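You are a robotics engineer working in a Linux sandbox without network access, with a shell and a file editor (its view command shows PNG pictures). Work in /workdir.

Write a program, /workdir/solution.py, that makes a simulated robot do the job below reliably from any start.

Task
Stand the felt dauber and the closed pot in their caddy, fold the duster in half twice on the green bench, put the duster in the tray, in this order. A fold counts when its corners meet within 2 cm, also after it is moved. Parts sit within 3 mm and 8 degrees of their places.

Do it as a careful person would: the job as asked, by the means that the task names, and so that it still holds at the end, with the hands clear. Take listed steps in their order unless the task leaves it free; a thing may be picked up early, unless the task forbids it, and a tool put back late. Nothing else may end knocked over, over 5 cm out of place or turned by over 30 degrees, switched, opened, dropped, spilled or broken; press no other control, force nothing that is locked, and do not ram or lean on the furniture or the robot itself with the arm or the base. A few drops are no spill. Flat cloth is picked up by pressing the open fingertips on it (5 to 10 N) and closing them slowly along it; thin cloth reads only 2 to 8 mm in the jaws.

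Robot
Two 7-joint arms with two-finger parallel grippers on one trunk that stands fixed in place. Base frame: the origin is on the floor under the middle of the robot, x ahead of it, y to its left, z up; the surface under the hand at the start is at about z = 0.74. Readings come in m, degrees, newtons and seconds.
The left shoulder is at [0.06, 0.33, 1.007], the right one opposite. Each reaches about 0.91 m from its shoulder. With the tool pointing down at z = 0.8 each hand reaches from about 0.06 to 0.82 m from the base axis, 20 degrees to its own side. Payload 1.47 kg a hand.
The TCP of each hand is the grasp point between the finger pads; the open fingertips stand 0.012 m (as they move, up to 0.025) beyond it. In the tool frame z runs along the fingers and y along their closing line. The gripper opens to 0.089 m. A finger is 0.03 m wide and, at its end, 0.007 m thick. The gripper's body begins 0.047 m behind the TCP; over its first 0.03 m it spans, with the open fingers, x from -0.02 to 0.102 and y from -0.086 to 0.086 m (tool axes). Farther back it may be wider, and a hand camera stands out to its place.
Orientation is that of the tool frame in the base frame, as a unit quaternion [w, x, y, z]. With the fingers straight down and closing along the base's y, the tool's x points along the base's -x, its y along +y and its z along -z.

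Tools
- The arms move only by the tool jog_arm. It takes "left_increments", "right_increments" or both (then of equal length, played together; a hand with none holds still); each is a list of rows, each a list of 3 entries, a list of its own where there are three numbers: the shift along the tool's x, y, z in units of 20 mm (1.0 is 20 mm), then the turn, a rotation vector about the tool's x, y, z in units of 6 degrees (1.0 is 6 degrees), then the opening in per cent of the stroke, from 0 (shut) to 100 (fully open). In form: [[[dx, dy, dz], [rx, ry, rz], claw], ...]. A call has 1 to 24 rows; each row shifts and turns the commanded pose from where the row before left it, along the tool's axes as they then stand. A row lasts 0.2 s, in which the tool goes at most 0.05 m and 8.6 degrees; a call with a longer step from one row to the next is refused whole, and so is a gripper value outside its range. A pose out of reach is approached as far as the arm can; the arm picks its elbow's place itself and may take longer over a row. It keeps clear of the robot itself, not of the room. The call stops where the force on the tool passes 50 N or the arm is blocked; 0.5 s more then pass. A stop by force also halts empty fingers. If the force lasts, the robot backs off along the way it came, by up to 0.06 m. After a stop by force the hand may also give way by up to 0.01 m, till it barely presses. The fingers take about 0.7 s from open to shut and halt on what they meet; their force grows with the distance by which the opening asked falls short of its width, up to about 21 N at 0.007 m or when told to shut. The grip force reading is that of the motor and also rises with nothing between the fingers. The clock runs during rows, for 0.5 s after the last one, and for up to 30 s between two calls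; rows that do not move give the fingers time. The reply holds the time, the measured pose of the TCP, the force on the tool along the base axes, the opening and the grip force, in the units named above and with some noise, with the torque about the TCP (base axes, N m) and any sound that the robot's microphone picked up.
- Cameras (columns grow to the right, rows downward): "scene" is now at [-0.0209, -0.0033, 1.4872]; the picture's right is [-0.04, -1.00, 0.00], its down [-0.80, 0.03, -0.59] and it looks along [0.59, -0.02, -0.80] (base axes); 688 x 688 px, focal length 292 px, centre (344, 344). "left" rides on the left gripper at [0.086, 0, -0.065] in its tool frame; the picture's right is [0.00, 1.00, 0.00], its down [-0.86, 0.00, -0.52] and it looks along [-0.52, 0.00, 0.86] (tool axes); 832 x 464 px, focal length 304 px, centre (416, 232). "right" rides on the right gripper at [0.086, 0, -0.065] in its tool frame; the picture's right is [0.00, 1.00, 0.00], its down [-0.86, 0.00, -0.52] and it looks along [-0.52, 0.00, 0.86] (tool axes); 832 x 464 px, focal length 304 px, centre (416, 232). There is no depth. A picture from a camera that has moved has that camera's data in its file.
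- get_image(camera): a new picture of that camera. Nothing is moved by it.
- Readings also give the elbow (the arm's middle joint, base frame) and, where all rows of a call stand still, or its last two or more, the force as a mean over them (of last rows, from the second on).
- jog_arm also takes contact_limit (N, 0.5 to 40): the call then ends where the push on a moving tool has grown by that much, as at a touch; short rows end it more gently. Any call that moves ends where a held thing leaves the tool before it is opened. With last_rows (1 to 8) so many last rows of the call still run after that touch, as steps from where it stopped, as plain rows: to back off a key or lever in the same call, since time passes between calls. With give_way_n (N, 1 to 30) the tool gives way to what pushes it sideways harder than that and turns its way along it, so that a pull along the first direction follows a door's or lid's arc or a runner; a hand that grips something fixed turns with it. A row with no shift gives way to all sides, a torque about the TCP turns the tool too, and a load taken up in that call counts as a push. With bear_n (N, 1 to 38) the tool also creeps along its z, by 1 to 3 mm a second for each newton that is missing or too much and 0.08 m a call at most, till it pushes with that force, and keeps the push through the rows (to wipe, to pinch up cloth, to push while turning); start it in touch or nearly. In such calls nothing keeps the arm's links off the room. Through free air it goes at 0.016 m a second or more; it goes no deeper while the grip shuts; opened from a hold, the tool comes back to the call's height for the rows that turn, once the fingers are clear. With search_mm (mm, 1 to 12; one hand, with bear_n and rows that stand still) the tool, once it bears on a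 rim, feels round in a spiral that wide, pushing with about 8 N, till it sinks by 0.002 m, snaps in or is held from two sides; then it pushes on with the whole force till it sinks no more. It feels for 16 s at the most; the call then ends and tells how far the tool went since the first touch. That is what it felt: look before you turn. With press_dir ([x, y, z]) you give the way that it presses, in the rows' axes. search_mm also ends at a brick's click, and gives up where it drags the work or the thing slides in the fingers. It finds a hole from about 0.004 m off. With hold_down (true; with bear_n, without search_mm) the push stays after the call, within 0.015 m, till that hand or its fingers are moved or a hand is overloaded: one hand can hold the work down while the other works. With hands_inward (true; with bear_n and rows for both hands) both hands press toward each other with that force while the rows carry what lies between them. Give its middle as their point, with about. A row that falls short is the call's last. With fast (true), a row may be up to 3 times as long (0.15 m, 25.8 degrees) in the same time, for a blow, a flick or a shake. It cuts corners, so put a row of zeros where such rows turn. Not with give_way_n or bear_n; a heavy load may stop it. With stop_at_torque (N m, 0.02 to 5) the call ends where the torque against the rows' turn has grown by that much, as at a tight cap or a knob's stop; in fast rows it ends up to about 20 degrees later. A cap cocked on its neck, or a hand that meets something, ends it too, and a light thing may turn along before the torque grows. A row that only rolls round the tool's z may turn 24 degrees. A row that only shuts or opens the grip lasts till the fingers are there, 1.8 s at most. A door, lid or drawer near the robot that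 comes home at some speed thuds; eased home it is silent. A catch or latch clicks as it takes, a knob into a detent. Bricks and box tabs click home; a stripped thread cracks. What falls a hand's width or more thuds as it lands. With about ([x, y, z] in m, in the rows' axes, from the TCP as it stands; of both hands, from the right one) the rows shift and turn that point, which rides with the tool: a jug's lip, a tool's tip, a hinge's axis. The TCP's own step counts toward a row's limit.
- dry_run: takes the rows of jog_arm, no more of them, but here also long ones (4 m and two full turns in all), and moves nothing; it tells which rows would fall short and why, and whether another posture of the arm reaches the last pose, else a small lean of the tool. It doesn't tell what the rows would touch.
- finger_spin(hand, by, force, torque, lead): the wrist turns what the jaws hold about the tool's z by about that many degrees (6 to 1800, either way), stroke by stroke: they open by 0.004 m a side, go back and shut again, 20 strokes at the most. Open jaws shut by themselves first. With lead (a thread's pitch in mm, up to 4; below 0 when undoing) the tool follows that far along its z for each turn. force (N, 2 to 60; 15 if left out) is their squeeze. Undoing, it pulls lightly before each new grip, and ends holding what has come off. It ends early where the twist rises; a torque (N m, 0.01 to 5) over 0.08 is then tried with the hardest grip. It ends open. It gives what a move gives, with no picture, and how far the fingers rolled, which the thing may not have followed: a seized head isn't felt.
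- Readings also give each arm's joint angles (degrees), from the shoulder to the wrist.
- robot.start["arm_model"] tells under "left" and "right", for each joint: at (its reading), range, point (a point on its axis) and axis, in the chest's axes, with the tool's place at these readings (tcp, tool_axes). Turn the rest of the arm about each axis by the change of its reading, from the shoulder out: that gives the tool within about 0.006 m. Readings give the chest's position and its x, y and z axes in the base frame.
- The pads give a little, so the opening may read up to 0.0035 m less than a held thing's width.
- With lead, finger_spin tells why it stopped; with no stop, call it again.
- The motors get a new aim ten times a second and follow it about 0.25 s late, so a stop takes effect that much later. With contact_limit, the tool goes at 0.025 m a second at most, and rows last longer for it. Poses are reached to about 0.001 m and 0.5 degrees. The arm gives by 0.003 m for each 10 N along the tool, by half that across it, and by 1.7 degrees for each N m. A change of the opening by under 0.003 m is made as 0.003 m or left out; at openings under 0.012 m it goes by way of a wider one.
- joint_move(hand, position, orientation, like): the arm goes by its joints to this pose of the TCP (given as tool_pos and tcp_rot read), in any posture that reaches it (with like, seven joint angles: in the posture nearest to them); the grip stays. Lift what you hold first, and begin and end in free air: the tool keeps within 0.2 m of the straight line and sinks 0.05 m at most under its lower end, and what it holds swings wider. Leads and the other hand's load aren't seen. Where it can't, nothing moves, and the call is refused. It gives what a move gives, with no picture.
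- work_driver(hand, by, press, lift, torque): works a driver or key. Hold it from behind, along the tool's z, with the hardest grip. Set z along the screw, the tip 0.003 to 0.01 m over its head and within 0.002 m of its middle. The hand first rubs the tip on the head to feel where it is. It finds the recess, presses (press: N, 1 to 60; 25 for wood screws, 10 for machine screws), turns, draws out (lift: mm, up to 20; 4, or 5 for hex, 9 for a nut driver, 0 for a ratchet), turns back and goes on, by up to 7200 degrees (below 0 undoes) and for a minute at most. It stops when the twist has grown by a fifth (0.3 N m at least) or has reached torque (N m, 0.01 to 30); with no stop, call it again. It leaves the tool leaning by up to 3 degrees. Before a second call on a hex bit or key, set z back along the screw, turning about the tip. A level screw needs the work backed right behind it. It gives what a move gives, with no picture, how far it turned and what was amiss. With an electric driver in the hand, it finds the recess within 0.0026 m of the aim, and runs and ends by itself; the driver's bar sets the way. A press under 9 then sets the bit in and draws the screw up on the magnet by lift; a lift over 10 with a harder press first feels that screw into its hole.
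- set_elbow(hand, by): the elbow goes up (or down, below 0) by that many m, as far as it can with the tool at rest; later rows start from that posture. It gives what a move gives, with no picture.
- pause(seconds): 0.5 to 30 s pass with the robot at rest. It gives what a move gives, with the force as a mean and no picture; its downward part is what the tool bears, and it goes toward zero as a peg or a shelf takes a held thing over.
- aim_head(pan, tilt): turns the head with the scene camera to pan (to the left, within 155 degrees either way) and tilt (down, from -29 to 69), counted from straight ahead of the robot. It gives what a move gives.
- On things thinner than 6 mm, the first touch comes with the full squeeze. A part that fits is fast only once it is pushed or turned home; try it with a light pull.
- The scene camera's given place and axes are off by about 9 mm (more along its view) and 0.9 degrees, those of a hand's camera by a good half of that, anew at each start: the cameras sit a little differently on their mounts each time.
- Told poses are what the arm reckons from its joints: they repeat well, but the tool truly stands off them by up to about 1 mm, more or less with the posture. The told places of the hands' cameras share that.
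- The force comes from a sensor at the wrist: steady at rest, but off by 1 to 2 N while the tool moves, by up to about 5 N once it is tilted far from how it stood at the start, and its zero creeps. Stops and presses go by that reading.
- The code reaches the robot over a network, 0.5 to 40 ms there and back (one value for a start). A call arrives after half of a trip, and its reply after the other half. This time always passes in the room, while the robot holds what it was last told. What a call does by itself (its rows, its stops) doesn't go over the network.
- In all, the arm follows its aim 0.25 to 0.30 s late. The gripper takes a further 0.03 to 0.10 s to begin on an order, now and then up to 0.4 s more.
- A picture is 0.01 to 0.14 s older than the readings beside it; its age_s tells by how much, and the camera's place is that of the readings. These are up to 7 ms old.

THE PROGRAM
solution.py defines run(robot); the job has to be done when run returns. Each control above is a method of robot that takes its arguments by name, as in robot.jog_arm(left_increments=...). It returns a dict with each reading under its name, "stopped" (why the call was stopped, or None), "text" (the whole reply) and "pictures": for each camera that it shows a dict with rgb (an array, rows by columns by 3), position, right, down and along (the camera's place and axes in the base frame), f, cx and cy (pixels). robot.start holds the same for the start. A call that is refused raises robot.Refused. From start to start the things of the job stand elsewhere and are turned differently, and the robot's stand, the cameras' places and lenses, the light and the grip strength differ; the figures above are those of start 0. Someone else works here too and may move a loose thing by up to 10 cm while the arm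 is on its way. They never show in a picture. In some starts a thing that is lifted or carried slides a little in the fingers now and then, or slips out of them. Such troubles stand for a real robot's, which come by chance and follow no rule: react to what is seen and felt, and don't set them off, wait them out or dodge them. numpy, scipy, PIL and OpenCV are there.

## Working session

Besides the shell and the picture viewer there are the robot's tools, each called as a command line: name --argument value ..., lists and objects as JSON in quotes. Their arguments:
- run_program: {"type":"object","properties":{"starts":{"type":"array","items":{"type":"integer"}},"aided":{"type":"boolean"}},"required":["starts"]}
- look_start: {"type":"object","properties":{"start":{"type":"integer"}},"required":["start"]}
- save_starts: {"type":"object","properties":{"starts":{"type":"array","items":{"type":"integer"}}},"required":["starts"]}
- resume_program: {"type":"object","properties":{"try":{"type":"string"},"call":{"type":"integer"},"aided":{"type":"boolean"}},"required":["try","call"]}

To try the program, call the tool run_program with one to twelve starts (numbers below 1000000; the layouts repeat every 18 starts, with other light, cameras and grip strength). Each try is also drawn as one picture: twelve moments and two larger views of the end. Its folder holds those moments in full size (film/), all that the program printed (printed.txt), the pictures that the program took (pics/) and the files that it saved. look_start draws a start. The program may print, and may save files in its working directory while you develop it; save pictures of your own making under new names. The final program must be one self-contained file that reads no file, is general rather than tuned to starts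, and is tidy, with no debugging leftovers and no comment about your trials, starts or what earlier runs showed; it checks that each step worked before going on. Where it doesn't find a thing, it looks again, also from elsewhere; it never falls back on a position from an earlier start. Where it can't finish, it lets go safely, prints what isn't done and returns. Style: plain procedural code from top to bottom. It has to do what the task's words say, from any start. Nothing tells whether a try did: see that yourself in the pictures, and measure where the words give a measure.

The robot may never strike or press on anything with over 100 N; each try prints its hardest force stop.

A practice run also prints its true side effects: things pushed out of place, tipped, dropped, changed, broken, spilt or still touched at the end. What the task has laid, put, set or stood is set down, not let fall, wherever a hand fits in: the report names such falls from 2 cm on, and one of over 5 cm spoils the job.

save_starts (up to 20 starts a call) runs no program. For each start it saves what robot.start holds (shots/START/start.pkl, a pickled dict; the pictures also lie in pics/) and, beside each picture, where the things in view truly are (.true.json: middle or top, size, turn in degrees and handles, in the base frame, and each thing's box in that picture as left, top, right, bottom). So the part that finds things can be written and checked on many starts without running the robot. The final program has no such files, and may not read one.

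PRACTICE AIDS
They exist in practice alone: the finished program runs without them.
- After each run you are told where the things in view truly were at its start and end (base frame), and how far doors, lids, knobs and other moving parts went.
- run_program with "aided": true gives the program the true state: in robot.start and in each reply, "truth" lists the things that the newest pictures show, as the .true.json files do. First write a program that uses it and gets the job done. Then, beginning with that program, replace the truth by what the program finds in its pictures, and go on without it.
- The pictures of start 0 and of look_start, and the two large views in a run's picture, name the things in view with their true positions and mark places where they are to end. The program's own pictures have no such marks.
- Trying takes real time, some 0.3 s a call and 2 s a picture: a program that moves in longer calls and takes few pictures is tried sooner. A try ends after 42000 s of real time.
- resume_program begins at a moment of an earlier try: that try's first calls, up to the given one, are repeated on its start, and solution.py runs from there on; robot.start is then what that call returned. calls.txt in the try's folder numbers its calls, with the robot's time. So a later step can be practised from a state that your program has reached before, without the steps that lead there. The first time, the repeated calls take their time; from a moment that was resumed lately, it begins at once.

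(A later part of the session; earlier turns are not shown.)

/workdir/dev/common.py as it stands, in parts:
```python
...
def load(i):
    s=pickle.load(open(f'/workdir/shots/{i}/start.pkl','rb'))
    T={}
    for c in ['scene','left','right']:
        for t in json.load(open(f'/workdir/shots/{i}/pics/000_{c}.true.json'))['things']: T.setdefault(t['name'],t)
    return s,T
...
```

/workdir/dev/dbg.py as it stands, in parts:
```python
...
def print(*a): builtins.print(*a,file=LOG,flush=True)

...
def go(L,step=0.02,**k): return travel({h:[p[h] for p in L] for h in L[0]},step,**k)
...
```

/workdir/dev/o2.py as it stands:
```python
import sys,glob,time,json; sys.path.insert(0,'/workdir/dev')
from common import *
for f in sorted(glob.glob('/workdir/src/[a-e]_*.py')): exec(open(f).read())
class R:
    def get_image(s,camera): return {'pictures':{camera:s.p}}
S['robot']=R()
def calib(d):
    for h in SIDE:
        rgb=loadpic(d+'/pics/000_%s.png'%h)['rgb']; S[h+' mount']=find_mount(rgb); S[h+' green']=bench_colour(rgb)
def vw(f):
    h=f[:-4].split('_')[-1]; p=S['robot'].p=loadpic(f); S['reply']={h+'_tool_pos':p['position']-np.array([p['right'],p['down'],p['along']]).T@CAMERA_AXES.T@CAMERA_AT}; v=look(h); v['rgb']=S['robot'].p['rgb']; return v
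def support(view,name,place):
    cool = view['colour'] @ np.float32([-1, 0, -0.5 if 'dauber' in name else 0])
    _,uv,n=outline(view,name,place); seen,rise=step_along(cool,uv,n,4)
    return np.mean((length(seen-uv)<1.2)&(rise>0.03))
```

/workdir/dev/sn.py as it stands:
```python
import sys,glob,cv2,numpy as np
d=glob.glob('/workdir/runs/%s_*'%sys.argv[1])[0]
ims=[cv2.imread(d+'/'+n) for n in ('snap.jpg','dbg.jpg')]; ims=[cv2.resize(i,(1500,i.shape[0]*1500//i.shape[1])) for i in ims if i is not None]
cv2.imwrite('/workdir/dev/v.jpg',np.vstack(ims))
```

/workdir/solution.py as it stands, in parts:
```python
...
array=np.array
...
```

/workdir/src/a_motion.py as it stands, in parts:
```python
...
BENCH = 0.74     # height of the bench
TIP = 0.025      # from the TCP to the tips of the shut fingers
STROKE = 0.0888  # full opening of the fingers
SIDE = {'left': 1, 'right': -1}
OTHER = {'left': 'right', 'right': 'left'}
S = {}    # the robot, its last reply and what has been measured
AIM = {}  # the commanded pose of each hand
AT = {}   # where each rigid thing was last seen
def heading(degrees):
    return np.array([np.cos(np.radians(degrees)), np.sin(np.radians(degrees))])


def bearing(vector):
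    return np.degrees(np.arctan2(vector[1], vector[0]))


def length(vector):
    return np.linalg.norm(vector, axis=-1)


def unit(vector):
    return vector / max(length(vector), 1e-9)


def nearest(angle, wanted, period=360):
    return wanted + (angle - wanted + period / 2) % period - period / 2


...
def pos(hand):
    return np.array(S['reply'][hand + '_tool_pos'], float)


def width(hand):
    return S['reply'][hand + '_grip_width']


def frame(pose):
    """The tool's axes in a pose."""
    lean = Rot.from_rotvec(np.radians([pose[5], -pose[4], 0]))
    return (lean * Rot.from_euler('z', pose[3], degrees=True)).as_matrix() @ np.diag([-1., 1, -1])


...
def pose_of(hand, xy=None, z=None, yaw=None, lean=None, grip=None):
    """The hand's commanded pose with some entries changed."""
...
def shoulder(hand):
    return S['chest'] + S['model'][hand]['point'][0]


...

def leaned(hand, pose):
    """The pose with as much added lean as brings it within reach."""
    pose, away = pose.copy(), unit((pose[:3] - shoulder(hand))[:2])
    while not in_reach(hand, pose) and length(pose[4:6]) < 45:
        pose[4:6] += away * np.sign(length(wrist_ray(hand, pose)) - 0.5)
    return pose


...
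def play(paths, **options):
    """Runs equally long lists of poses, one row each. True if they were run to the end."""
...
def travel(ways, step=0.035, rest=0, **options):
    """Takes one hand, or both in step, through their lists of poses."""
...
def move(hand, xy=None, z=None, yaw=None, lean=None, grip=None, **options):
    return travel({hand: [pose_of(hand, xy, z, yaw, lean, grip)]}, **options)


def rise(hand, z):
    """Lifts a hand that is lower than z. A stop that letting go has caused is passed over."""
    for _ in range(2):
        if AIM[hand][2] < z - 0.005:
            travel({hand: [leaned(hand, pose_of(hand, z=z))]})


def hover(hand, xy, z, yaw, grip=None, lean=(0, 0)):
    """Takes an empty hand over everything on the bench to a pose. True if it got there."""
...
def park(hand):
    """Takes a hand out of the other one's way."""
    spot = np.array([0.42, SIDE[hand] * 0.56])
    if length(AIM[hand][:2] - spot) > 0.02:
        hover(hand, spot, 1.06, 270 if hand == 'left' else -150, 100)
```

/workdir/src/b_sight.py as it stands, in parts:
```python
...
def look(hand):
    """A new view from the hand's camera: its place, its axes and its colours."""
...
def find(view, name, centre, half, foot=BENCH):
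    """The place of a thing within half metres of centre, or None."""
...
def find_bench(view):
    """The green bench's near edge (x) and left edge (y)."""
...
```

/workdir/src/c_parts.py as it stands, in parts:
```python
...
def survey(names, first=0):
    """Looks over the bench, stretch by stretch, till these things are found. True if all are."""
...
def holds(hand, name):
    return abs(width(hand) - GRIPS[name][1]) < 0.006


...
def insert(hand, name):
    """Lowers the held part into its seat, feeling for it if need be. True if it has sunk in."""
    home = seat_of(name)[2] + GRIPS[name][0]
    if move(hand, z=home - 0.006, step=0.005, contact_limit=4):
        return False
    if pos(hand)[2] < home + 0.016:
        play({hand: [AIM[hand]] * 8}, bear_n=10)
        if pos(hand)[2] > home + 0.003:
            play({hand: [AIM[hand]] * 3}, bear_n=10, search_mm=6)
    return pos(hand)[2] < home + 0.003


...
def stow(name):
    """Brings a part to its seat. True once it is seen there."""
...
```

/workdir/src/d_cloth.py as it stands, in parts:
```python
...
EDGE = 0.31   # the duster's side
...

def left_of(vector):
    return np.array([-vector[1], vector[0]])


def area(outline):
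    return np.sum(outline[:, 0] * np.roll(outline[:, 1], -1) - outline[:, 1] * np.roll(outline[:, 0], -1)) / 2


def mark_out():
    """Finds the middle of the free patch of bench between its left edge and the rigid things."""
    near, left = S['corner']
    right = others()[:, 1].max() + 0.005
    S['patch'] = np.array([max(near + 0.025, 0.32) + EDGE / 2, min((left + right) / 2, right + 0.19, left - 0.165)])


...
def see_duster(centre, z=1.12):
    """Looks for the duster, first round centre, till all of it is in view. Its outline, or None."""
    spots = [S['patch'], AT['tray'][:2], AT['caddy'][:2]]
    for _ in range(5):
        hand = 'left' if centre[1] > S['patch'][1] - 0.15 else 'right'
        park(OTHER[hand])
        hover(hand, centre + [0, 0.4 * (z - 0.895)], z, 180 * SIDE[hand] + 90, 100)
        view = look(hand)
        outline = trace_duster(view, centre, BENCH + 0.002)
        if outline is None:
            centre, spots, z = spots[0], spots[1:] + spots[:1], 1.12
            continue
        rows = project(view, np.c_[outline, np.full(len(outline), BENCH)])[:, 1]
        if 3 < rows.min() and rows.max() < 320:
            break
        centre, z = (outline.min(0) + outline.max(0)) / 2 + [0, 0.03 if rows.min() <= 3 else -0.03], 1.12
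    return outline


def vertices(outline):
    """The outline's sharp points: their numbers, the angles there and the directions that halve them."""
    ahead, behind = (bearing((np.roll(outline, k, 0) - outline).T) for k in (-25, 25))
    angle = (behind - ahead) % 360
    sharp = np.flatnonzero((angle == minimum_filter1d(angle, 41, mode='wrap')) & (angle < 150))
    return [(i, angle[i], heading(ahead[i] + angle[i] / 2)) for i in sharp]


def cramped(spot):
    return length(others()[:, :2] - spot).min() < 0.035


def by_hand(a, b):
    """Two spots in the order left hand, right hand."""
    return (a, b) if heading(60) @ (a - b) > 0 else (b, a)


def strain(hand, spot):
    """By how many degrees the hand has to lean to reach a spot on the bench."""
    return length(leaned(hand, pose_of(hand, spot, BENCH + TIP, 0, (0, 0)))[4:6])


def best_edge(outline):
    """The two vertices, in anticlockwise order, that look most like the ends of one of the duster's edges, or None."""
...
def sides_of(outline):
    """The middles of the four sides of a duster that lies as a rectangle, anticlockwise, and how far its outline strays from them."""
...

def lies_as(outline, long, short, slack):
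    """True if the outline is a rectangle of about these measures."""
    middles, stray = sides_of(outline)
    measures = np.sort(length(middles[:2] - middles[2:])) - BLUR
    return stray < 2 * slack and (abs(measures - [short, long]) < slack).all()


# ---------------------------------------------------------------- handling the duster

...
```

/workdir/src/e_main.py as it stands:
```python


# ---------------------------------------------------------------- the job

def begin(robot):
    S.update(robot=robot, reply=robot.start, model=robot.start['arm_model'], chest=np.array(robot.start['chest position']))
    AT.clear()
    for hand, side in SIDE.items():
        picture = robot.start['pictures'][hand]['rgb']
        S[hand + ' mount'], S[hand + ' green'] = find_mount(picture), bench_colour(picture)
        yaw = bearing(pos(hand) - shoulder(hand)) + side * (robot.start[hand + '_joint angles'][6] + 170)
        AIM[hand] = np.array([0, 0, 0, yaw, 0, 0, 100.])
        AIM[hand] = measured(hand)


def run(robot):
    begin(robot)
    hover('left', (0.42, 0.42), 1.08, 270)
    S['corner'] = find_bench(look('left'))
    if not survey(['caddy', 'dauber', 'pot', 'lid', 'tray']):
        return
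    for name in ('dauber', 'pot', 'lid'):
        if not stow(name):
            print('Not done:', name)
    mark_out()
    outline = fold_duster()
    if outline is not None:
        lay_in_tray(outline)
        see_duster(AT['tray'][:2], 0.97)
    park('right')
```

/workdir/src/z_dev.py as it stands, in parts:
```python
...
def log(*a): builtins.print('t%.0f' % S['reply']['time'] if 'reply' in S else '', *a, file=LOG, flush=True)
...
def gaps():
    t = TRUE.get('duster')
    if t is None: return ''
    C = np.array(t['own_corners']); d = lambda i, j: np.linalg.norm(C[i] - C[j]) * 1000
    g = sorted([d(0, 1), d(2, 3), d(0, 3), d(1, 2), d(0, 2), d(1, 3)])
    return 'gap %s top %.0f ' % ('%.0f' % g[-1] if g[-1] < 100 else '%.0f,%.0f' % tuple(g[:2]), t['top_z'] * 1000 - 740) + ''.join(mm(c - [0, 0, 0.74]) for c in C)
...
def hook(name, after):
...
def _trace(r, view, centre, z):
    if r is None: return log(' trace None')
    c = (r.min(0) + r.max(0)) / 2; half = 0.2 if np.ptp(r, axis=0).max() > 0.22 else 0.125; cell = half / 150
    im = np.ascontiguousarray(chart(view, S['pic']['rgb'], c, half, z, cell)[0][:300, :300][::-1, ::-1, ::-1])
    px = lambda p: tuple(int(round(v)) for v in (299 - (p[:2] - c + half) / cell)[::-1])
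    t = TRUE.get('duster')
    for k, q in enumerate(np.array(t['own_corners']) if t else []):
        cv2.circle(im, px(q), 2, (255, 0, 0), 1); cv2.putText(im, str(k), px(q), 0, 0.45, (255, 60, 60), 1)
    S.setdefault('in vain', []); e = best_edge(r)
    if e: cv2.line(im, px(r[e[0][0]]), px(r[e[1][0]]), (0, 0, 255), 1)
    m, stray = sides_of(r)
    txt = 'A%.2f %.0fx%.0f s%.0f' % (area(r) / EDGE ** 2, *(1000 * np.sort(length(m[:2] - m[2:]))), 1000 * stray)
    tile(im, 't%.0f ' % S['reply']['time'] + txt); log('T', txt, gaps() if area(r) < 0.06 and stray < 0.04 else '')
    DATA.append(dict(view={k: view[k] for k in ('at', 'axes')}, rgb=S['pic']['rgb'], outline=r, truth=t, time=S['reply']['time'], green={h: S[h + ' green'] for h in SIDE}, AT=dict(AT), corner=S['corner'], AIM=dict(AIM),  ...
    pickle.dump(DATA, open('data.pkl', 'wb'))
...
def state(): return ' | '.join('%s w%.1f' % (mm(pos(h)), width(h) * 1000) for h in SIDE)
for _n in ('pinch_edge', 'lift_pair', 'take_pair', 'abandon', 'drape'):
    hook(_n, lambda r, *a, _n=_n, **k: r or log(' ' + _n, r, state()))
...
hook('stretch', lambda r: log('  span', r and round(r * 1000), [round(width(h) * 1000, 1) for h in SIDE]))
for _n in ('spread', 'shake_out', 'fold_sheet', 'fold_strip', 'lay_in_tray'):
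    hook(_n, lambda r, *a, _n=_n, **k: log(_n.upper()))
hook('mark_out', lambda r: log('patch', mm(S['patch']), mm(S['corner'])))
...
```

resume_program --try "037_start22" --call 225 --aided true

```text
start 22: the program ran to its end; ended at 595 s after 105 calls; force stops 0; side effects: none; picture: runs/060_start22/film.png
truly, at the start (base frame, m): caddy middle [0.517, -0.281, 0.748], turned -90.0 degrees; turned pot middle [0.507, -0.072, 0.759], turned 168.0 degrees; turned lid middle [0.422, -0.22, 0.756], turned -19.0 degrees; felt dauber middle [0.38, -0.343, 0.767], turned 67.0 degrees; duster middle [0.518, 0.072, 0.76], its own corners [[0.546, 0.123, 0.741], [0.608, 0.043, 0.754], [0.413, 0.011, 0.741], [0.496, 0.153, 0.742]], 26% lying open; green bench top [0.69, -0.37, 0.74], turned 180.0 degrees; tray top [0.699, -0.223, 0.745], turned -75.0 degrees; maple pillar middle [0.462, -0.423, 0.822], turned -90.0 degrees; maple pillar middle [0.462, -0.471, 0.822], turned -90.0 degrees; maple pillar middle [0.462, -0.519, 0.822], turned -90.0 degrees; red candle middle [0.408, -0.423, 0.78], turned -90.0 degrees; red candle middle [0.408, -0.471, 0.78], turned -90.0 degrees; maple pillar middle [0.462, -0.567, 0.822], turned -90.0 degrees; red candle middle [0.408, -0.519, 0.78], turned -90.0 degrees; pillar rack middle [0.435, -0.495, 0.752], turned -90.0 degrees; vane wheel middle [0.628, -0.48, 0.763], turned -90.0 degrees
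truly, at the end (base frame, m): caddy middle [0.519, -0.281, 0.748], turned -90.0 degrees; turned pot middle [0.519, -0.253, 0.763], turned 168.0 degrees; turned lid middle [0.519, -0.253, 0.79], turned -19.0 degrees; felt dauber middle [0.519, -0.324, 0.771], turned 67.0 degrees; duster middle [0.698, -0.204, 0.748], its own corners [[0.743, -0.114, 0.759], [0.747, -0.109, 0.747], [0.748, -0.113, 0.746], [0.745, -0.11, 0.746]], 27% lying open; green bench top [0.69, -0.37, 0.74], turned 180.0 degrees; tray top [0.699, -0.223, 0.745], turned -75.0 degrees; tray middle [0.699, -0.223, 0.755], turned -75.0 degrees; postal carton back bottom flap middle [0.441, 0.6, 0.751], turned to 0.0 degrees (shut 90.0, open 0.0); postal carton back wall middle [0.53, 0.6, 0.751], turned to 178.0 degrees (shut 90.0, open 0.0); red tape gun middle [0.554, 0.4, 0.769], turned 0.0 degrees; postal carton back top flap middle [0.619, 0.6, 0.751], turned to 0.0 degrees (shut 90.0, open 0.0); maple pillar middle [0.462, -0.423, 0.822], turned -90.0 degrees; postal carton front bottom flap middle [0.441, 0.75, 0.742], turned to 0.0 degrees (shut 90.0, open 0.0); vane wheel middle [0.628, -0.48, 0.763], turned -90.0 degrees; postal carton left bottom flap middle [0.445, 0.78, 0.748], turned to 0.0 degrees (shut 90.0, open 0.0)
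truly, parts that move: postal carton back bottom flap turns from 90 (shut) to 0 (open) degrees: 0 at the start, 0 to 0 on the way, 0 at the end; postal carton back wall turns from 90 (shut) to 0 (open) degrees: 178 at the start, 178 to 178 on the way, 178 at the end; postal carton back top flap turns from 90 (shut) to 0 (open) degrees: 0 at the start, 0 to 0 on the way, 0 at the end; postal carton front bottom flap turns from 90 (shut) to 0 (open) degrees: 0 at the start, 0 to 0 on the way, 0 at the end; postal carton left bottom flap turns from 90 (shut) to 0 (open) degrees: 0 at the start, 0 to 0 on the way, 0 at the end; postal carton left wall turns from 90 (shut) to 0 (open) degrees: 2 at the start, 2 to 2 on the way, 2 at the end; postal carton left top flap turns from 90 (shut) to 0 (open) degrees: 0 at the start, 0 to 0 on the way, 0 at the end
```

```bash
cd /workdir; cat runs/060*/log.txt | grep -v "pressed\|   [a-z]* (" | cut -c1-200; cd dev; python3 sn.py 060
```

```text
t442 T A0.26 157x160 s4 gap 20 top 21 (519 235 21)(526 242 5)(524 238 2)(523 237 1)
t455    PRESS 15 gap 19 top 19 (520 235 19)(527 241 4)(525 237 1)(524 236 1)
t461    PRESS 15 gap 12 top 15 (523 236 13)(528 240 3)(526 237 1)(525 235 1)
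t482 SLID gap 13 top 15 (690 90 14)(694 95 3)(693 92 1)(692 90 1)
t493 T A0.26 159x160 s4 gap 13 top 15 (690 90 14)(694 95 3)(693 92 1)(692 90 1)
t514 PINCH d50 F10.0 1.5(1.5):0.40 1.2(1.4):0.59 z762.6 w12.1 gf25 corners moved 4 6 6 6
t514     pinched s194 z2 w12.1 gap 15 (-110 72 15) (-115 78 4) (-113 75 1) (-111 73 1)
t516     up s213 z58 w11.2 gap 16 (-84 79 11) (-97 83 2) (-96 80 1) (-94 79 1)
t518     on s303 z58 w11.2 gap 16 (-87 80 11) (-100 82 2) (-98 80 1) (-96 79 1)
t519     on s352 z48 w11.2 gap 16 (-102 76 11) (-114 77 1) (-112 75 1) (-110 74 1)
t520     on s393 z28 w11.2 gap 14 (-91 81 25) (-100 79 35) (-99 79 31) (-100 77 34)
t522     on s443 z10 w11.2 gap 25 (-110 77 18) (-128 76 10) (-126 75 7) (-131 72 6)
t524     off s457 z82 w22.0 gap 23 (-125 77 17) (-142 75 10) (-140 75 7) (-145 72 6)
t529 T A0.28 163x163 s12 gap 23 top 30 (757 -144 17)(751 -128 10)(751 -130 7)(747 -126 6)
t541     pinned s420 z4 w58.3 gap 24 (-101 48 17) (-119 46 10) (-116 46 7) (-122 43 6)
t543     drawn s408 z-4 w83.2 gap 16 (-109 44 21) (-116 46 7) (-112 47 6) (-116 44 6)
t544     SMOOTHED s408 z60 w81.5 gap 16 (-109 44 21) (-116 47 7) (-112 47 6) (-115 44 6)
t549 T A0.27 160x163 s4 gap 16 top 21 (748 -126 21)(749 -119 7)(750 -123 6)(747 -120 6)
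t559     pinned s410 z4 w58.3 gap 16 (-112 26 21) (-118 28 8) (-114 28 6) (-118 26 6)
t561     drawn s399 z-4 w83.5 gap 16 (-112 23 21) (-116 26 7) (-113 26 6) (-116 24 6)
t561   STOP jog_arm stopped in row 2 (right hand): the held thing left the tool; the commanded pose is now the measured one
t563     SMOOTHED s399 z65 w82.1 gap 16 (-112 23 21) (-116 27 7) (-113 28 6) (-115 25 6)
t569 T A0.27 160x163 s4 gap 16 top 21 (740 -115 21)(743 -110 7)(745 -113 6)(742 -111 6)
t582    PRESS 15 gap 15 top 20 (742 -115 20)(745 -110 7)(746 -113 6)(743 -111 6)
t588    PRESS 15 gap 14 top 19 (743 -114 19)(747 -109 7)(748 -113 6)(745 -110 6)
t595 T A0.27 160x162 s5 gap 14 top 19 (743 -114 19)(747 -109 7)(748 -113 6)(745 -110 6)
```

View /workdir/dev/v.jpg

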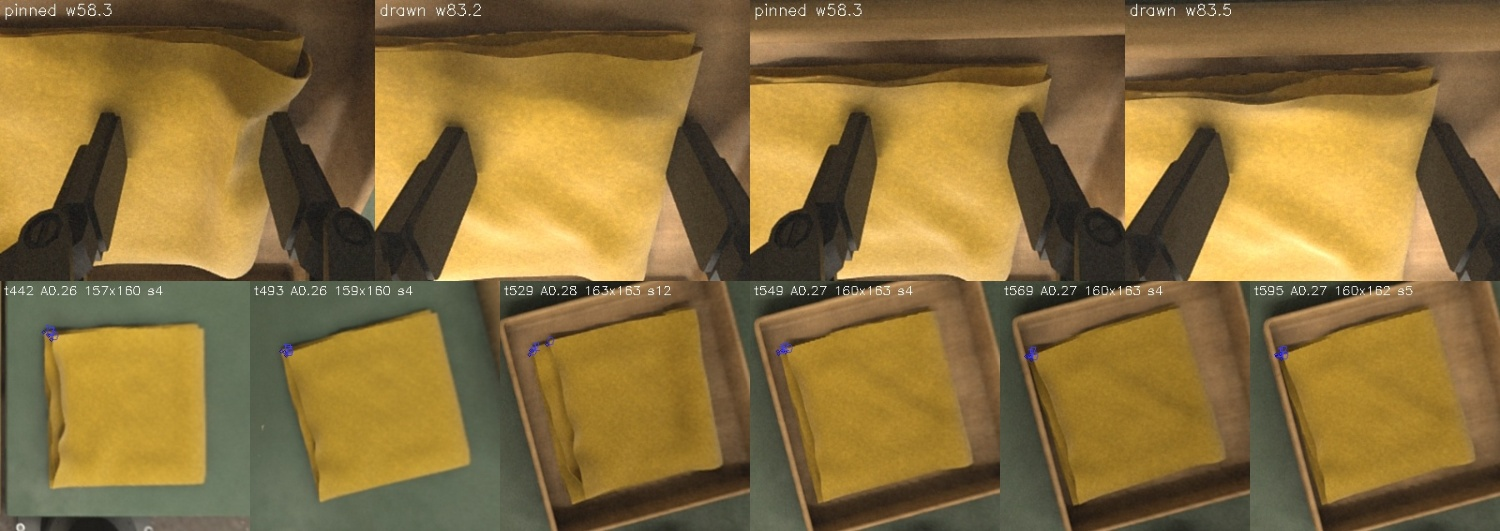

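```bash
cd /workdir; ls runs | tr '\n' ' '; for d in runs/03[0-7]*; do echo $d $(grep -c SPREAD $d/log.txt) $(grep -o "take_pair(\*spots.*" $d/solution.py); done
```

```text
002_start0 003_start0 004_start3 005_start3 006_start3 007_start0 007_start3 007_start7 007_start9 008_start0 009_start1 009_start3 010_start1 010_start3 011_start1 012_start3 013_start3 014_start3 015_start3 016_start3 017_start3 018_start3 019_start3 020_start3 021_start3 022_start3 023_start3 024_start3 025_start3 026_start3 027_start3 028_start3 029_start3 030_start3 031_start3 032_start18 032_start19 032_start25 032_start26 032_start27 032_start29 033_start20 033_start21 033_start27 033_start30 034_start20 035_start20 036_start20 037_start22 037_start23 037_start24 037_start28 037_start31 037_start33 038_start22 039_start22 040_start22 041_start22 042_start22 043_start22 044_start22 045_start22 046_start22 047_start22 048_start22 049_start22 050_start22 051_start22 052_start22 053_start22 054_start22 055_start22 056_start22 057_start22 058_start22 059_start22 060_start22 runs/030_start3 0
runs/031_start3 0
runs/032_start18 0
runs/032_start19 0
runs/032_start25 0
runs/032_start26 0
runs/032_start27 0
runs/032_start29 0
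runs/033_start20 8
runs/033_start21 8
runs/033_start27 8
runs/033_start30 2
runs/034_start20 3 take_pair(*spots, 55, twist):
runs/035_start20 0 take_pair(*spots, 55, -90):
runs/036_start20 1 take_pair(*spots, 55, -90):
runs/037_start22 5 take_pair(*spots, 55, -90):
runs/037_start23 11 take_pair(*spots, 55, -90):
runs/037_start24 8 take_pair(*spots, 55, -90):
runs/037_start28 11 take_pair(*spots, 55, -90):
runs/037_start31 9 take_pair(*spots, 55, -90):
runs/037_start33 11 take_pair(*spots, 55, -90):
```

```bash
cd /workdir; sed -n '/^def spread/,/^def shake_out/p' runs/033_start20/solution.py; python3 - <<'EOF'
import cv2,numpy as np
ims=[cv2.imread('runs/033_start%d/dbg.jpg'%s) for s in (20,21,27,30)]
im=np.vstack(ims); print(im.shape)
cv2.imwrite('dev/v.jpg',cv2.resize(im,None,fx=0.8,fy=0.8,interpolation=cv2.INTER_AREA))
EOF
```

```text
def spread(outline, a, b):
    """Takes the duster by two vertices, stretches it in the air and draws it down flat on the patch."""
    inward = left_of(unit(outline[b[0]] - outline[a[0]]))
    if not take_pair(*[outline[i] + 0.029 * halving + 0.005 * inward for i, _, halving in (a, b)], 55):
        return release(SIDE)
    way = heading(0 if inward[0] < -0.5 else 180)
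    end = S['patch'] + 0.13 * way
    if not lift_pair(0.82, end - 0.3 * way, 1.07):
        return abandon()
    travel({hand: [pose_of(hand, (AIM[hand][0], S['patch'][1] + side * 0.19))] for hand, side in SIDE.items()}, 0.005, contact_limit=2.5)
    span = length((pos('left') - pos('right'))[:2]) - 0.008
    slope = ((-0.31, 1.05), (-0.28, 1.0), (-0.03, 0.785), (0, 0.769))
    if not (all(map(has_cloth, SIDE)) and carry_pair([(end + s * way, z, 90, 0) for s, z in slope], span)):
        return abandon()
    shares = np.r_[0, 0, np.linspace(0, 1, 6), 1]
    play({hand: [pose_of(hand, AIM[hand][:2] + 0.024 * share * way, grip=55 * share) for share in shares] for hand in SIDE}, bear_n=4)
    release(SIDE, 55)
    S['trailing'] = -way


def shake_out(outline):
(2100, 1800, 3)
```

View /workdir/dev/v.jpg

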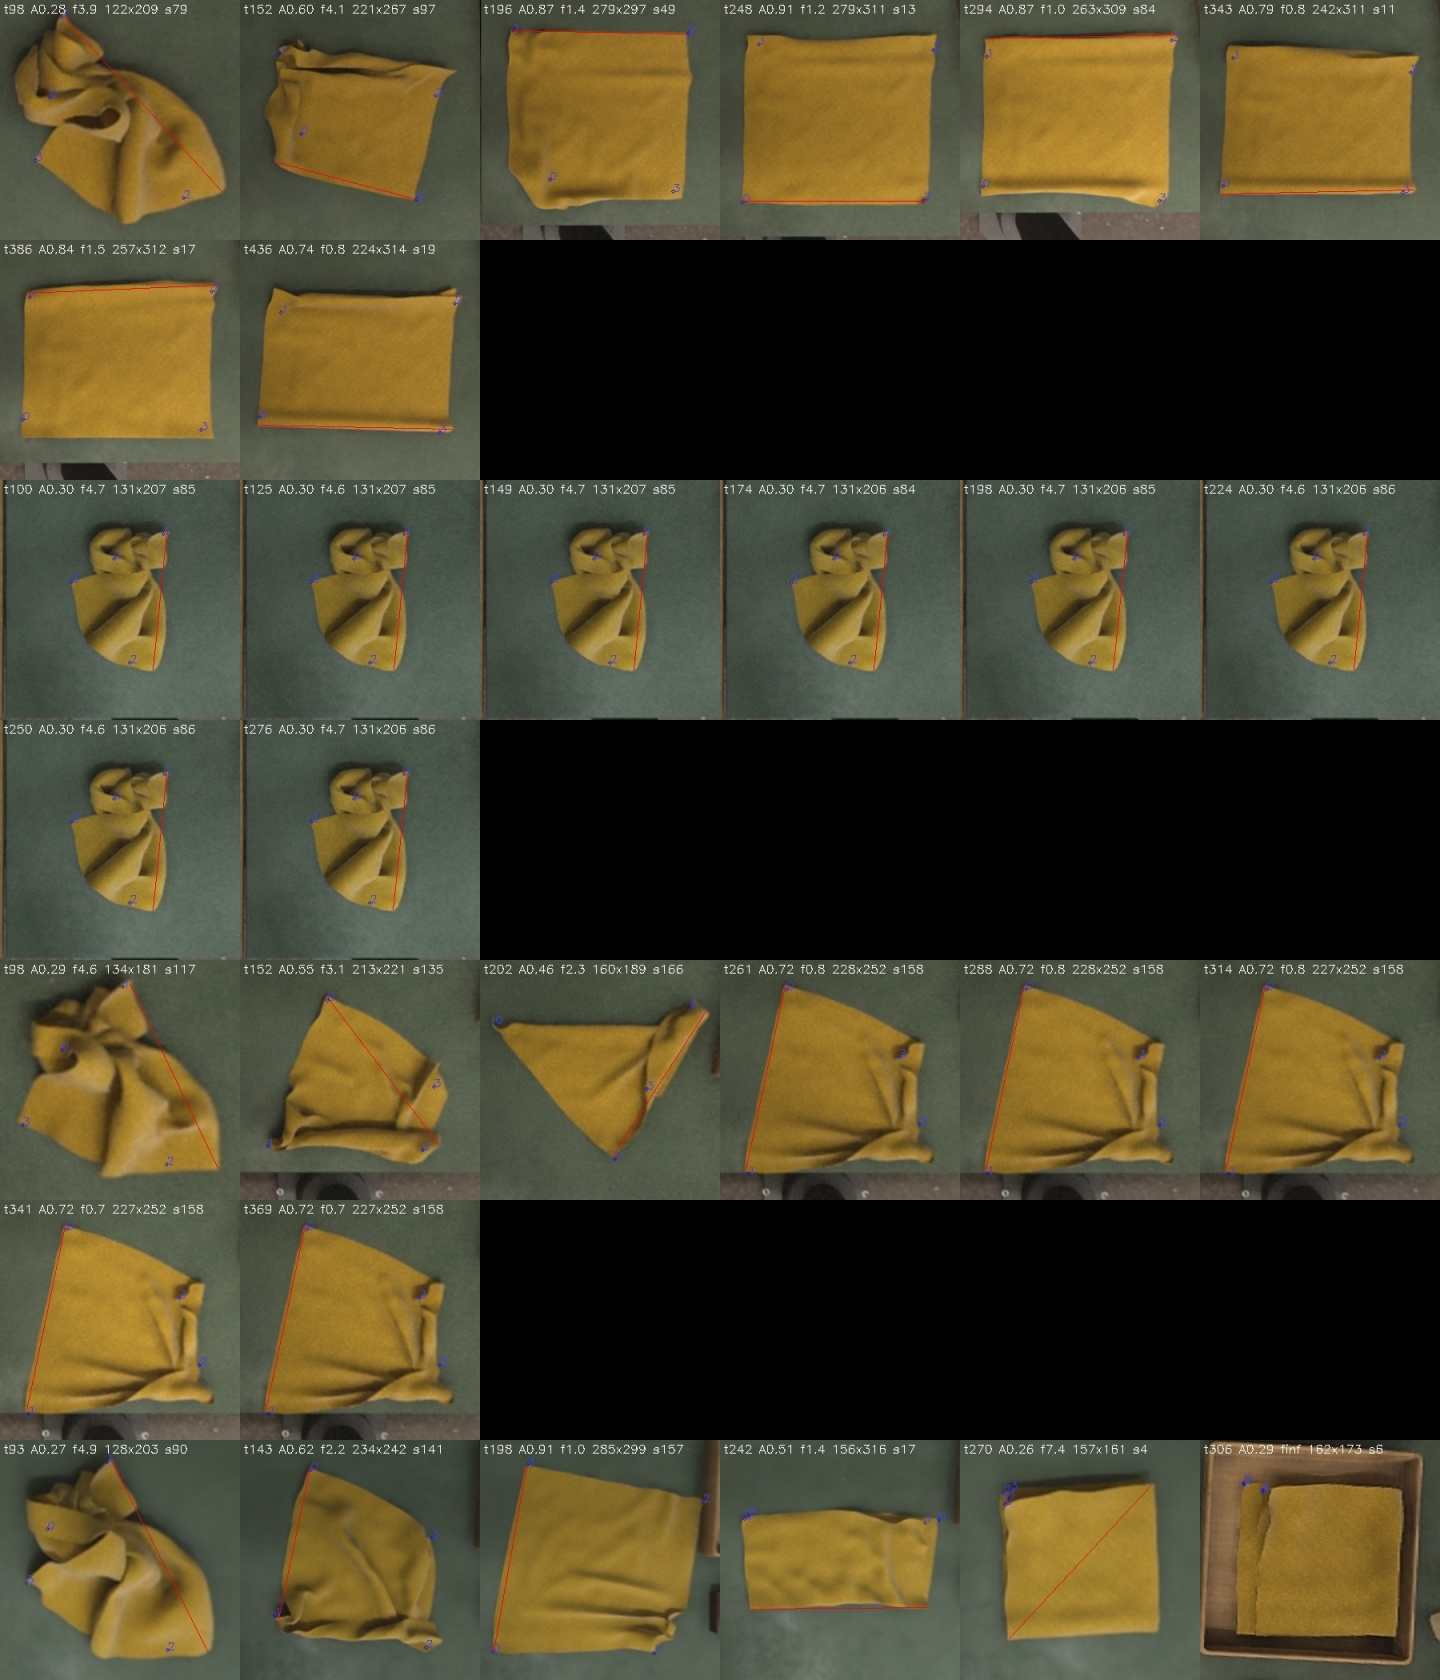

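```bash
cd /workdir/src; cp -r /workdir/src /workdir/src_bak1; python3 - <<'EOF'
import re
s=open('a_motion.py').read()
s=s.replace('''def leaned(hand, pose):
    """The pose with as much added lean as brings it within reach."""
    pose, away = pose.copy(), unit((pose[:3] - shoulder(hand))[:2])
''','''def leaned(hand, pose, line=None):
    """The pose with as much added lean as brings it within reach; if a line is given, along that line only."""
    pose, away = pose.copy(), unit((pose[:3] - shoulder(hand))[:2])
    if line is not None:
        away = line * np.sign(line @ away)
''')
s=s.replace('''def frame(pose):''','''def load(hand):
    """The force and the torque on the tool."""
    return np.array([S['reply'][hand + '_force'], S['reply'][hand + '_torque']])


def frame(pose):''')
s=s.replace('''def nearest(angle''','''def left_of(vector):
    return np.array([-vector[1], vector[0]])


def nearest(angle''')
open('a_motion.py','w').write(s)

s=open('c_parts.py').read()
s=s.replace('''        if pos(hand)[2] > home + 0.003:
            play({hand: [AIM[hand]] * 3}, bear_n=10, search_mm=6)
    return pos(hand)[2] < home + 0.003''','''        if pos(hand)[2] > home + 0.007:
            play({hand: [AIM[hand]] * 3}, bear_n=10, search_mm=6)
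    return pos(hand)[2] < home + 0.007''')
open('c_parts.py','w').write(s)

s=open('d_cloth.py').read()
head=s[:s.index('# ---------------------------------------------------------------- handling the duster')]
head=head.replace('''def left_of(vector):
    return np.array([-vector[1], vector[0]])


''','')
head=head.replace('''        view = look(hand)
        outline = trace''','''        view = S['view'] = look(hand)
        outline = trace''')
head=head.replace('''def strain(hand, spot):
    """By how many degrees the hand has to lean to reach a spot on the bench."""
    return length(leaned(hand, pose_of(hand, spot, BENCH + TIP, 0, (0, 0)))[4:6])''','''def strain(hand, spot, line=None):
    """By how many degrees the hand has to lean to reach a spot on the bench."""
    return length(leaned(hand, pose_of(hand, spot, BENCH + TIP, 0, (0, 0)), line)[4:6])''')
head=head.replace('''def lies_as(''','''def side_facing(outline, way):
    """The middle of the side that faces this way, and the direction from there into the duster."""
    middles = sides_of(outline)[0]
    side = np.argmax(middles @ way)
    return middles[side], unit(middles[side - 2] - middles[side])


def lies_as(''')
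body='''# ---------------------------------------------------------------- touching the duster

def has_cloth(hand):
    return 0.0008 <= width(hand) < 0.03


def share(gap):
    return gap / STROKE * 100


def tips_at(hand, spot, height, lean=(0, 0), yaw=None, grip=None):
    """The pose that has the shut fingertips at this height over a spot."""
    pose = pose_of(hand, spot, BENCH + height + TIP, yaw, lean, grip)
    pose[:3] = np.r_[spot, BENCH + height] - TIP * frame(leaned(hand, pose))[:, 2]
    return leaned(hand, pose)


def straddle(hand, spot, along, gap):
    """Brings the fingers over a spot, level with each other and a gap apart along a direction."""
    park(OTHER[hand])
    yaw = nearest(bearing(along) + 90, 180 * SIDE[hand], 180)
    return hover(hand, spot, 0.85, yaw, share(gap), leaned(hand, pose_of(hand, spot, 0.86, yaw, (0, 0)), left_of(along))[4:6])


def touch(hands):
    """Lowers the fingertips till they touch. Gives the loads that were felt just before."""
    travel({hand: [pose_of(hand, z=BENCH + 0.055)] for hand in hands}, rest=2)
    idle = [load(hand) for hand in hands]
    for hand in hands:
        move(hand, z=BENCH + 0.008, step=0.005, contact_limit=3)
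    return idle


def pinch(hands):
    """Presses the open fingertips on the cloth and closes them along it. True if each hand has it."""
    touch(hands)
    play({hand: [pose_of(hand, grip=AIM[hand][6] * part) for part in np.r_[1, 1, 1, np.linspace(1, 0, 8), 0, 0]] for hand in hands}, bear_n=8)
    return all(map(has_cloth, hands))


def pinch_edge(hand, edge, inward, depth, least):
    """Pins all layers with one finger and pushes their edge up to it with the other.

    True if the bunch is at least this thick; if it is not, it is let down again.
    """
    span, tilt = depth + 0.007, 1.5
    if not straddle(hand, edge + inward * (depth - span / 2), inward, span):
        return False
    roll = AIM[hand][4:6].copy()
    move(hand, lean=roll + tilt * inward)
    idle = touch([hand])[0]
    for _ in range(3):
        play({hand: [pose_of(hand, lean=roll + tilt * inward)] * 5}, bear_n=10)
        force, torque = load(hand) - idle
        uneven = -(torque[:2] @ left_of(inward) + 0.02 * force[:2] @ inward) / max(force[2], 5) / (span + 0.007) - 0.05
        if abs(uneven) < 0.15:
            break
        tilt += 1.6 * np.clip(uneven, -0.5, 0.5)
    pinned = AIM[hand][:2] + inward * span / 2

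    def drawn_to(gaps):
        return {hand: [pose_of(hand, pinned - inward * gap / 2, lean=roll + tilt * span / max(gap, 0.02) * inward, grip=share(gap)) for gap in gaps]}

    play(drawn_to(np.r_[np.linspace(span, 0, 9)[1:], 0, 0]), bear_n=10)
    if width(hand) >= least:
        return True
    move(hand, z=AIM[hand][2] + 0.003)
    play(drawn_to(np.linspace(0.016, span, 5)))
    rise(hand, 0.86)
    return False


def release(hands, opening=30):
    """Opens the fingers where they are and lifts them clear."""
    travel({hand: [pose_of(hand, grip=opening)] for hand in hands}, rest=1)
    for hand in hands:
        rise(hand, 0.86)


def drape(hand, end, way):
    """Lowers cloth that hangs from one hand along a slope, so that it trails behind the hand, and lets go."""
    steps = ((-0.2, AIM[hand][2]), (-0.12, min(AIM[hand][2], 0.92)), (0, BENCH + 0.035))
    for _ in range(2):
        if travel({hand: [leaned(hand, pose_of(hand, end + s * way, z, lean=(0, 0))) for s, z in steps]}, 0.025) or not has_cloth(hand):
            break
    release([hand])
    S['trailing'] = np.zeros(2)


def abandon():
    """After a grip is lost: lays down on the patch what a hand still holds."""
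    keeper = next((hand for hand in SIDE if has_cloth(hand) and AIM[hand][2] > 0.8), None)
    release([hand for hand in SIDE if hand != keeper])
    if keeper:
        park(OTHER[keeper])
        drape(keeper, S['patch'] - [0.11, 0], heading(180))


def pair_turn():
    return nearest(bearing(AIM['left'] - AIM['right']), 60)


def hover_pair(a, b, opening):
    """Brings the hands over two spots, with their fingers closing across the line between them. True if they got there."""
    a, b = by_hand(a, b)
    turn = nearest(bearing(a - b), 60)
    return (hover('left', a, 0.85, turn + 180, opening) and hover('right', b - [0, 0.15], 0.85, turn - 180, opening)
            and hover('right', b, 0.85, AIM['right'][3]))


def carry_pair(steps, span=None, step=0.025, **options):
    """Moves both hands as one through steps of (middle, z, turn, opening); a z of None keeps the height. True if they got through."""
    span, now = span or length((AIM['left'] - AIM['right'])[:2]), pair_turn()
    return travel({hand: [leaned(hand, pose_of(hand, middle + side * span / 2 * heading(turn), z, AIM[hand][3] + turn - now, (0, 0), grip))
                          for middle, z, turn, grip in steps] for hand, side in SIDE.items()}, step, **options)


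def lift_pair(first, spot, z):
    """Lifts the cloth to the first height, then on to z over a spot, with the hands side by side."""
    middle, turn = (AIM['left'] + AIM['right'])[:2] / 2, pair_turn()
    steps = [(middle + t * (spot - middle), first + (z - first) * min(1.5 * t, 1), turn + t * (90 - turn), 0) for t in np.linspace(0, 1, 7)]
    return carry_pair(steps + steps[-1:] * 3) and all(map(has_cloth, SIDE))


def stretch():
    """Draws the hands apart till the cloth between them is taut. The span to go on with, or None if a hand has lost it."""
    travel({hand: [pose_of(hand, (AIM[hand][0], S['patch'][1] + side * 0.2))] for hand, side in SIDE.items()}, 0.005, contact_limit=2.5)
    return length((pos('left') - pos('right'))[:2]) - 0.007 if all(map(has_cloth, SIDE)) else None


# ---------------------------------------------------------------- spreading the duster

def shake_out(outline):
    """Lifts the duster by one vertex, so that it falls open, and lays it on the patch."""
    spots = [outline[i] + 0.025 * halving for i, _, halving in sorted(vertices(outline), key=lambda v: v[1])]
    spot = next((spot for spot in spots if not cramped(spot)), outline.mean(0))
    hand = min(SIDE, key=lambda hand: length(spot - shoulder(hand)[:2]))
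    park(OTHER[hand])
    if not (hover(hand, spot, 0.85, 180 * SIDE[hand], 50) and pinch([hand])):
        return release([hand])
    rise(hand, 1.15)
    drape(hand, S['patch'] - [0.11, 0], heading(180))


def spread(outline, a, b):
    """Takes the duster by two vertices, stretches it in the air and draws it down flat on the patch."""
    inward = left_of(unit(outline[b[0]] - outline[a[0]]))
    if not (hover_pair(*[outline[i] + 0.029 * halving + 0.005 * inward for i, _, halving in (a, b)], 55) and pinch(SIDE)):
        return release(SIDE)
    way = heading(0 if inward[0] < -0.5 else 180)
    end = np.array([min(S['patch'][0] + 0.22, 0.76) if way[0] > 0 else max(S['corner'][0] + 0.045, 0.3), S['patch'][1]])
    span = lift_pair(0.82, end - 0.3 * way, 1.07) and stretch()
    slope = ((-0.31, 1.05), (-0.28, 1.0), (-0.03, 0.785), (0, 0.769))
    if not (span and carry_pair([(end + s * way, z, 90, 0) for s, z in slope], span)):
        return abandon()
    play({hand: [pose_of(hand, AIM[hand][:2] + 0.024 * part * way, grip=55 * part) for part in np.r_[0, 0, np.linspace(0, 1, 6), 1]] for hand in SIDE})
    release(SIDE, 55)
    S['trailing'] = -way


def unroll(outline, a, b):
    """Slides the duster along by one edge, so that what is tucked under the other comes out. False if there is no room."""
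    a, b = outline[a[0]], outline[b[0]]
    along, inward = unit(b - a), left_of(unit(b - a))
    middle = (a + b) / 2 + 0.05 * inward
    goal = np.array([np.clip(middle[0] - 0.11 * np.sign(inward[0]), max(S['corner'][0] + 0.045, 0.31), 0.76), S['patch'][1]])
    if abs(inward[0]) < 0.7 or (middle - goal) @ inward < 0.055:
        return False
    if hover_pair(middle - 0.11 * along, middle + 0.11 * along, 0):
        touch(SIDE)
        carry_pair([(middle, None, pair_turn(), 0)] * 2 + [(goal, None, 90, 0)], step=0.018, bear_n=3)
    release(SIDE, 0)
    return True


# ---------------------------------------------------------------- folding the duster

def fold_sheet(outline):
    """Lifts the flat duster along a middle line, so that the halves hang together, and lays it down as a strip."""
    middles = sides_of(outline)[0]
    lines = [by_hand(a + 0.018 * unit(b - a), b + 0.018 * unit(a - b)) for a, b in zip(middles[:2], middles[2:])]
    line = min(lines, key=lambda ends: sum(map(strain, SIDE, ends)) - 6 * abs(unit(ends[0] - ends[1])[0]))
    if not (hover_pair(*line, 50) and pinch(SIDE)):
        return release(SIDE)
    way = heading(180)
    end = S['patch'] + 0.14 * way
    span = lift_pair(0.925, end - 0.22 * way, 0.925) and stretch()
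    slope = ((-0.21, 0.905), (-0.17, 0.885), (-0.12, 0.85), (-0.06, 0.8), (-0.02, 0.775), (0, 0.772))
    if not (span and carry_pair([(end + s * way, z, 90, 0) for s, z in slope], span, 0.02)):
        return abandon()
    for _ in range(2):
        if carry_pair([(end + s * way, z, 90, 20) for s, z in ((0, 0.772), (0, 0.776), (0.04, 0.782), (0.04, 0.86))], step=0.02):
            break
    S['trailing'] = -way


def fold_strip(outline):
    """Takes both layers at the strip's right end and carries them over in an arc to its left end."""
    middles = sides_of(outline)[0]
    start, goal = sorted(middles[np.argmax(length(middles[:2] - middles[2:]))::2], key=lambda middle: middle[1])
    way, depth = unit(goal - start), 0.042
    S['crease'] = -way
    if not pinch_edge('left', start, way, depth, 0.0045):
        return
    radius = (length(goal - start) - 0.009) / 2 - depth
    arc = [(radius * (1 - np.cos(a)), radius * np.sin(a), np.interp(a, [1.05, 2.6], [0, 30]), 0) for a in np.radians(np.r_[15:151:15, 162, 172])]
    off = [(2 * radius, 0.014, 30, 25)] * 3 + [(2 * radius + 0.025, 0.053, 30, 25), (2 * radius + 0.025, 0.078, 0, 25)]
    arc, off = ([tips_at('left', start + (depth + s) * way, height + 0.002, -lean * way, grip=grip) for s, height, lean, grip in steps] for steps in (arc, off))
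    if travel({'left': arc}, 0.02) and not travel({'left': off}, 0.02):
        travel({'left': off[2:]}, 0.02)
    release(['left'])


def pat(hand, outline):
    """Presses down the open side of the folded duster, which the grip has bent up."""
    edge, inward = side_facing(outline, -S['crease'])
    for aside in (0, 0.055):
        if straddle(hand, edge + 0.02 * inward + aside * left_of(inward), left_of(inward), 0):
            touch([hand])
            play({hand: [AIM[hand]] * 6}, bear_n=15)
    rise(hand, 0.86)


def is_square(outline):
    return outline is not None and lies_as(outline, EDGE / 2, EDGE / 2, 0.012)


def fold_duster():
    """Spreads the duster and folds it twice, starting over where a step has gone wrong. Its outline when folded, or None."""
    folds, S['trailing'], S['in vain'], last, slides = 0, np.zeros(2), [], None, 0
    for _ in range(20):
        outline = see_duster(S['patch'] + [-0.06, 0.08], 0.97) if folds == 2 else see_duster(S['patch'])
        if outline is None:
            return None
        if last and area(outline) < min(last[1] + 0.1 * EDGE ** 2, 0.75 * EDGE ** 2) or last and abs(area(outline) - last[1]) < 0.0005:
            S['in vain'].append(last[0])
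        last, edge = None, best_edge(outline)
        if folds == 2 and is_square(outline):
            pat('left', outline)
            return outline
        if folds and lies_as(outline, EDGE, EDGE / 2, 0.008):
            fold_strip(outline)
            folds = 2
        elif lies_as(outline, EDGE, EDGE, 0.011) and area(outline) > 0.98 * EDGE ** 2:
            fold_sheet(outline)
            folds = 1
        elif edge and slides < 2 and area(outline) > 0.76 * EDGE ** 2 and unroll(outline, *edge):
            folds, slides = 0, slides + 1
        elif edge:
            spread(outline, *edge)
            folds, slides, last = 0, 0, (outline[[edge[0][0], edge[1][0]]], area(outline))
        else:
            shake_out(outline)
            folds = 0
    return None


# ---------------------------------------------------------------- the duster into the tray

def way_in():
    """The direction along the tray in which the duster goes into it."""
    return heading(nearest(AT['tray'][3], -90, 90))


def doorstep():
    """Where the folded duster is to lie before the tray, and the way that its last crease is to face there."""
    wall, turn = AT['tray'][:2] - 0.11 * way_in(), bearing(way_in())
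    ways = [heading(turn + more) for more in range(0, 31, 5)]
    way = next((way for way in ways if strain('right', wall - 0.09 * way, left_of(way)) < 16), ways[-1])
    return wall - (0.12 + 0.08 * abs(way @ left_of(way_in()))) * way, way


def slide(outline, goal, way):
    """Slides the folded duster to a goal under the fingertips, turning its last crease to face this way."""
    turn = nearest(bearing(way) - bearing(-side_facing(outline, S['crease'])[1]), 0)
    if straddle('left', sides_of(outline)[0].mean(0), heading(bearing(goal - shoulder('left')[:2]) + 90 - turn), 0.05):
        touch(['left'])
        travel({'left': [AIM['left']] * 2 + [leaned('left', pose_of('left', goal, yaw=AIM['left'][3] + turn, lean=(0, 0)))]}, 0.018, bear_n=4)
        S['crease'] = way
    rise('left', 0.86)


def draw_in(outline):
    """Takes the folded duster by its last crease and draws it low over the rim, so that its layers stay together."""
    edge, inward = side_facing(outline, S['crease'])
    if not pinch_edge('right', edge, inward, 0.05, 0.009):
        return
    way, here, yaw = way_in(), AIM['right'][:2], AIM['right'][3]
    path = [tips_at('right', here, 0.015), tips_at('right', here - 0.02 * inward, 0.065)]
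    yaw += nearest(bearing(way) - bearing(-inward), 0)
    path += [tips_at('right', AT['tray'][:2] + s * way, height, yaw=yaw) for s, height in ((-0.09, 0.065), (-0.04, 0.055), (0, 0.035), (0.055, 0.017))]
    travel({'right': path}, 0.015)
    move('right', grip=25, rest=2)
    move('right', AIM['right'][:2] + 0.015 * way, AIM['right'][2] + 0.04, step=0.015)
    rise('right', 0.86)
    S['crease'] = way


def smooth(outline):
    """Pins the last crease with one finger and strokes the top layer, which the grip has drawn in, out with the other."""
    edge, inward = side_facing(outline, S['crease'])
    pinned = edge + 0.015 * inward - 0.03 * left_of(inward)
    if straddle('right', pinned + 0.009 * inward, inward, 0.058):
        travel({'right': [pose_of('right', z=BENCH + 0.06), pose_of('right', pinned + 0.029 * inward, BENCH + 0.035)]}, 0.012)
        move('right', z=BENCH + 0.008, step=0.005, contact_limit=3)
        play({'right': [AIM['right']] * 3}, bear_n=10)
        play({'right': [pose_of('right', pinned + gap / 2 * inward, grip=share(gap)) for gap in np.r_[np.linspace(0.058, 0.082, 6), 0.082]]}, bear_n=10)
    rise('right', 0.86)


def in_tray(outline):
    return abs((outline - AT['tray'][:2]) @ np.array([way_in(), left_of(way_in())]).T).max() < 0.107


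def see_both(centre):
    """Looks at the duster and finds the tray anew. The duster's outline, or None."""
    outline = see_duster(centre, 0.97)
    tray = find(S['view'], 'tray', AT['tray'], 0.05)
    if tray is None:
        survey(['tray'])
    else:
        AT['tray'] = tray
    return outline


def lay_in_tray(outline):
    """Brings the folded duster into the tray. True if it is seen to lie there, still folded."""
    for _ in range(7):
        goal, way = doorstep()
        edge, inward = side_facing(outline, S['crease'])
        if in_tray(outline):
            smooth(outline)
            outline = see_duster(AT['tray'][:2], 0.97)
            if is_square(outline):
                pat('right', outline)
            outline = see_duster(AT['tray'][:2], 0.97)
            return is_square(outline) and in_tray(outline)
        if length(edge + EDGE / 4 * inward - goal) < 0.018 and inward @ way < -0.97:
            draw_in(outline)
            outline = see_both(AT['tray'][:2])
        else:
            slide(outline, goal, way)
            outline = see_both(goal + 0.06 * way)
        if not is_square(outline):
            return False
    return False
'''
open('d_cloth.py','w').write(head+body)

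s=open('e_main.py').read()
s=s[:s.index('def run(robot)')]+'''def do_job():
    """Does the steps in their order. Gives what is not done, or None."""
    hover('left', (0.42, 0.42), 1.08, 270)
    S['corner'] = find_bench(look('left'))
    if not survey(['caddy', 'dauber', 'pot', 'lid', 'tray']):
        return 'nothing is put away, since the caddy, the tray or one of the parts was not found'
    for name in ('dauber', 'pot', 'lid'):
        if not stow(name):
            return f'the {name} is not in its place, and the steps after that are left'
    mark_out()
    for _ in range(3):
        outline = fold_duster()
        if outline is None:
            return 'the duster is not folded and not in the tray'
        if lay_in_tray(outline):
            return None
    return 'the duster does not lie folded in the tray'


def run(robot):
    begin(robot)
    left_over = do_job()
    for hand in SIDE:
        park(hand)
    print(f'Not done: {left_over}.' if left_over else 'Done.')
'''
open('e_main.py','w').write(s)

s=open('z_dev.py').read()
s=s.replace("for _n in ('pinch_edge', 'lift_pair', 'take_pair', 'abandon', 'drape'):","hook('pinch_edge', lambda r, h, *a: log(' pinch_edge', r, 'w%.1f' % (1000 * width(h)), 'lean', AIM[h][4:6].round(), gaps()))\nhook('pinch', lambda r, hands: r or log(' pinch', r, state()))\nfor _n in ('lift_pair', 'hover_pair', 'straddle', 'abandon', 'drape'):")
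s=s.replace("for _n in ('spread', 'shake_out', 'fold_sheet', 'fold_strip', 'lay_in_tray'):\n    hook(_n, lambda r, *a, _n=_n, **k: log(_n.upper()))","for _n in ('spread', 'unroll', 'shake_out', 'fold_sheet', 'fold_strip', 'pat', 'slide', 'draw_in', 'smooth', 'lay_in_tray', 'do_job'):\n    hook(_n, lambda r, *a, _n=_n, **k: log(_n.upper(), '' if r is None else r, gaps().split(' top')[0] if _n == 'pat' else ''))")
s=s.replace("if k not in ('robot', 'reply', 'pic')","if k not in ('robot', 'reply', 'pic', 'view')")
open('z_dev.py','w').write(s)
EOF
./mk.sh; cat ../dev/rep.py
```

```text
import sys,glob,cv2,numpy as np
ims=[]
for d in sorted(glob.glob('/workdir/runs/%s_*'%sys.argv[1])):
    if len(sys.argv)>2 and d.split('start')[1] not in sys.argv[2:]: continue
    im=cv2.imread(d+'/dbg.jpg')
    if im is None: continue
    cv2.putText(im,d.split('start')[1],(4,290),0,1,(0,255,255),2); ims.append(im)
im=np.vstack(ims); k=min(0.85,2000/im.shape[0])
cv2.imwrite('/workdir/dev/v.jpg',cv2.resize(im,None,fx=k,fy=k,interpolation=cv2.INTER_AREA))
```

```bash
cd /workdir/dev; cat > x8.py <<'EOF'
def experiment():
    o=fold_duster()
    lay_in_tray(o)
EOF
python3 resume.py 037_start22 5 x8.py
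```

```text
['191 369.6 s get_image\n']
```

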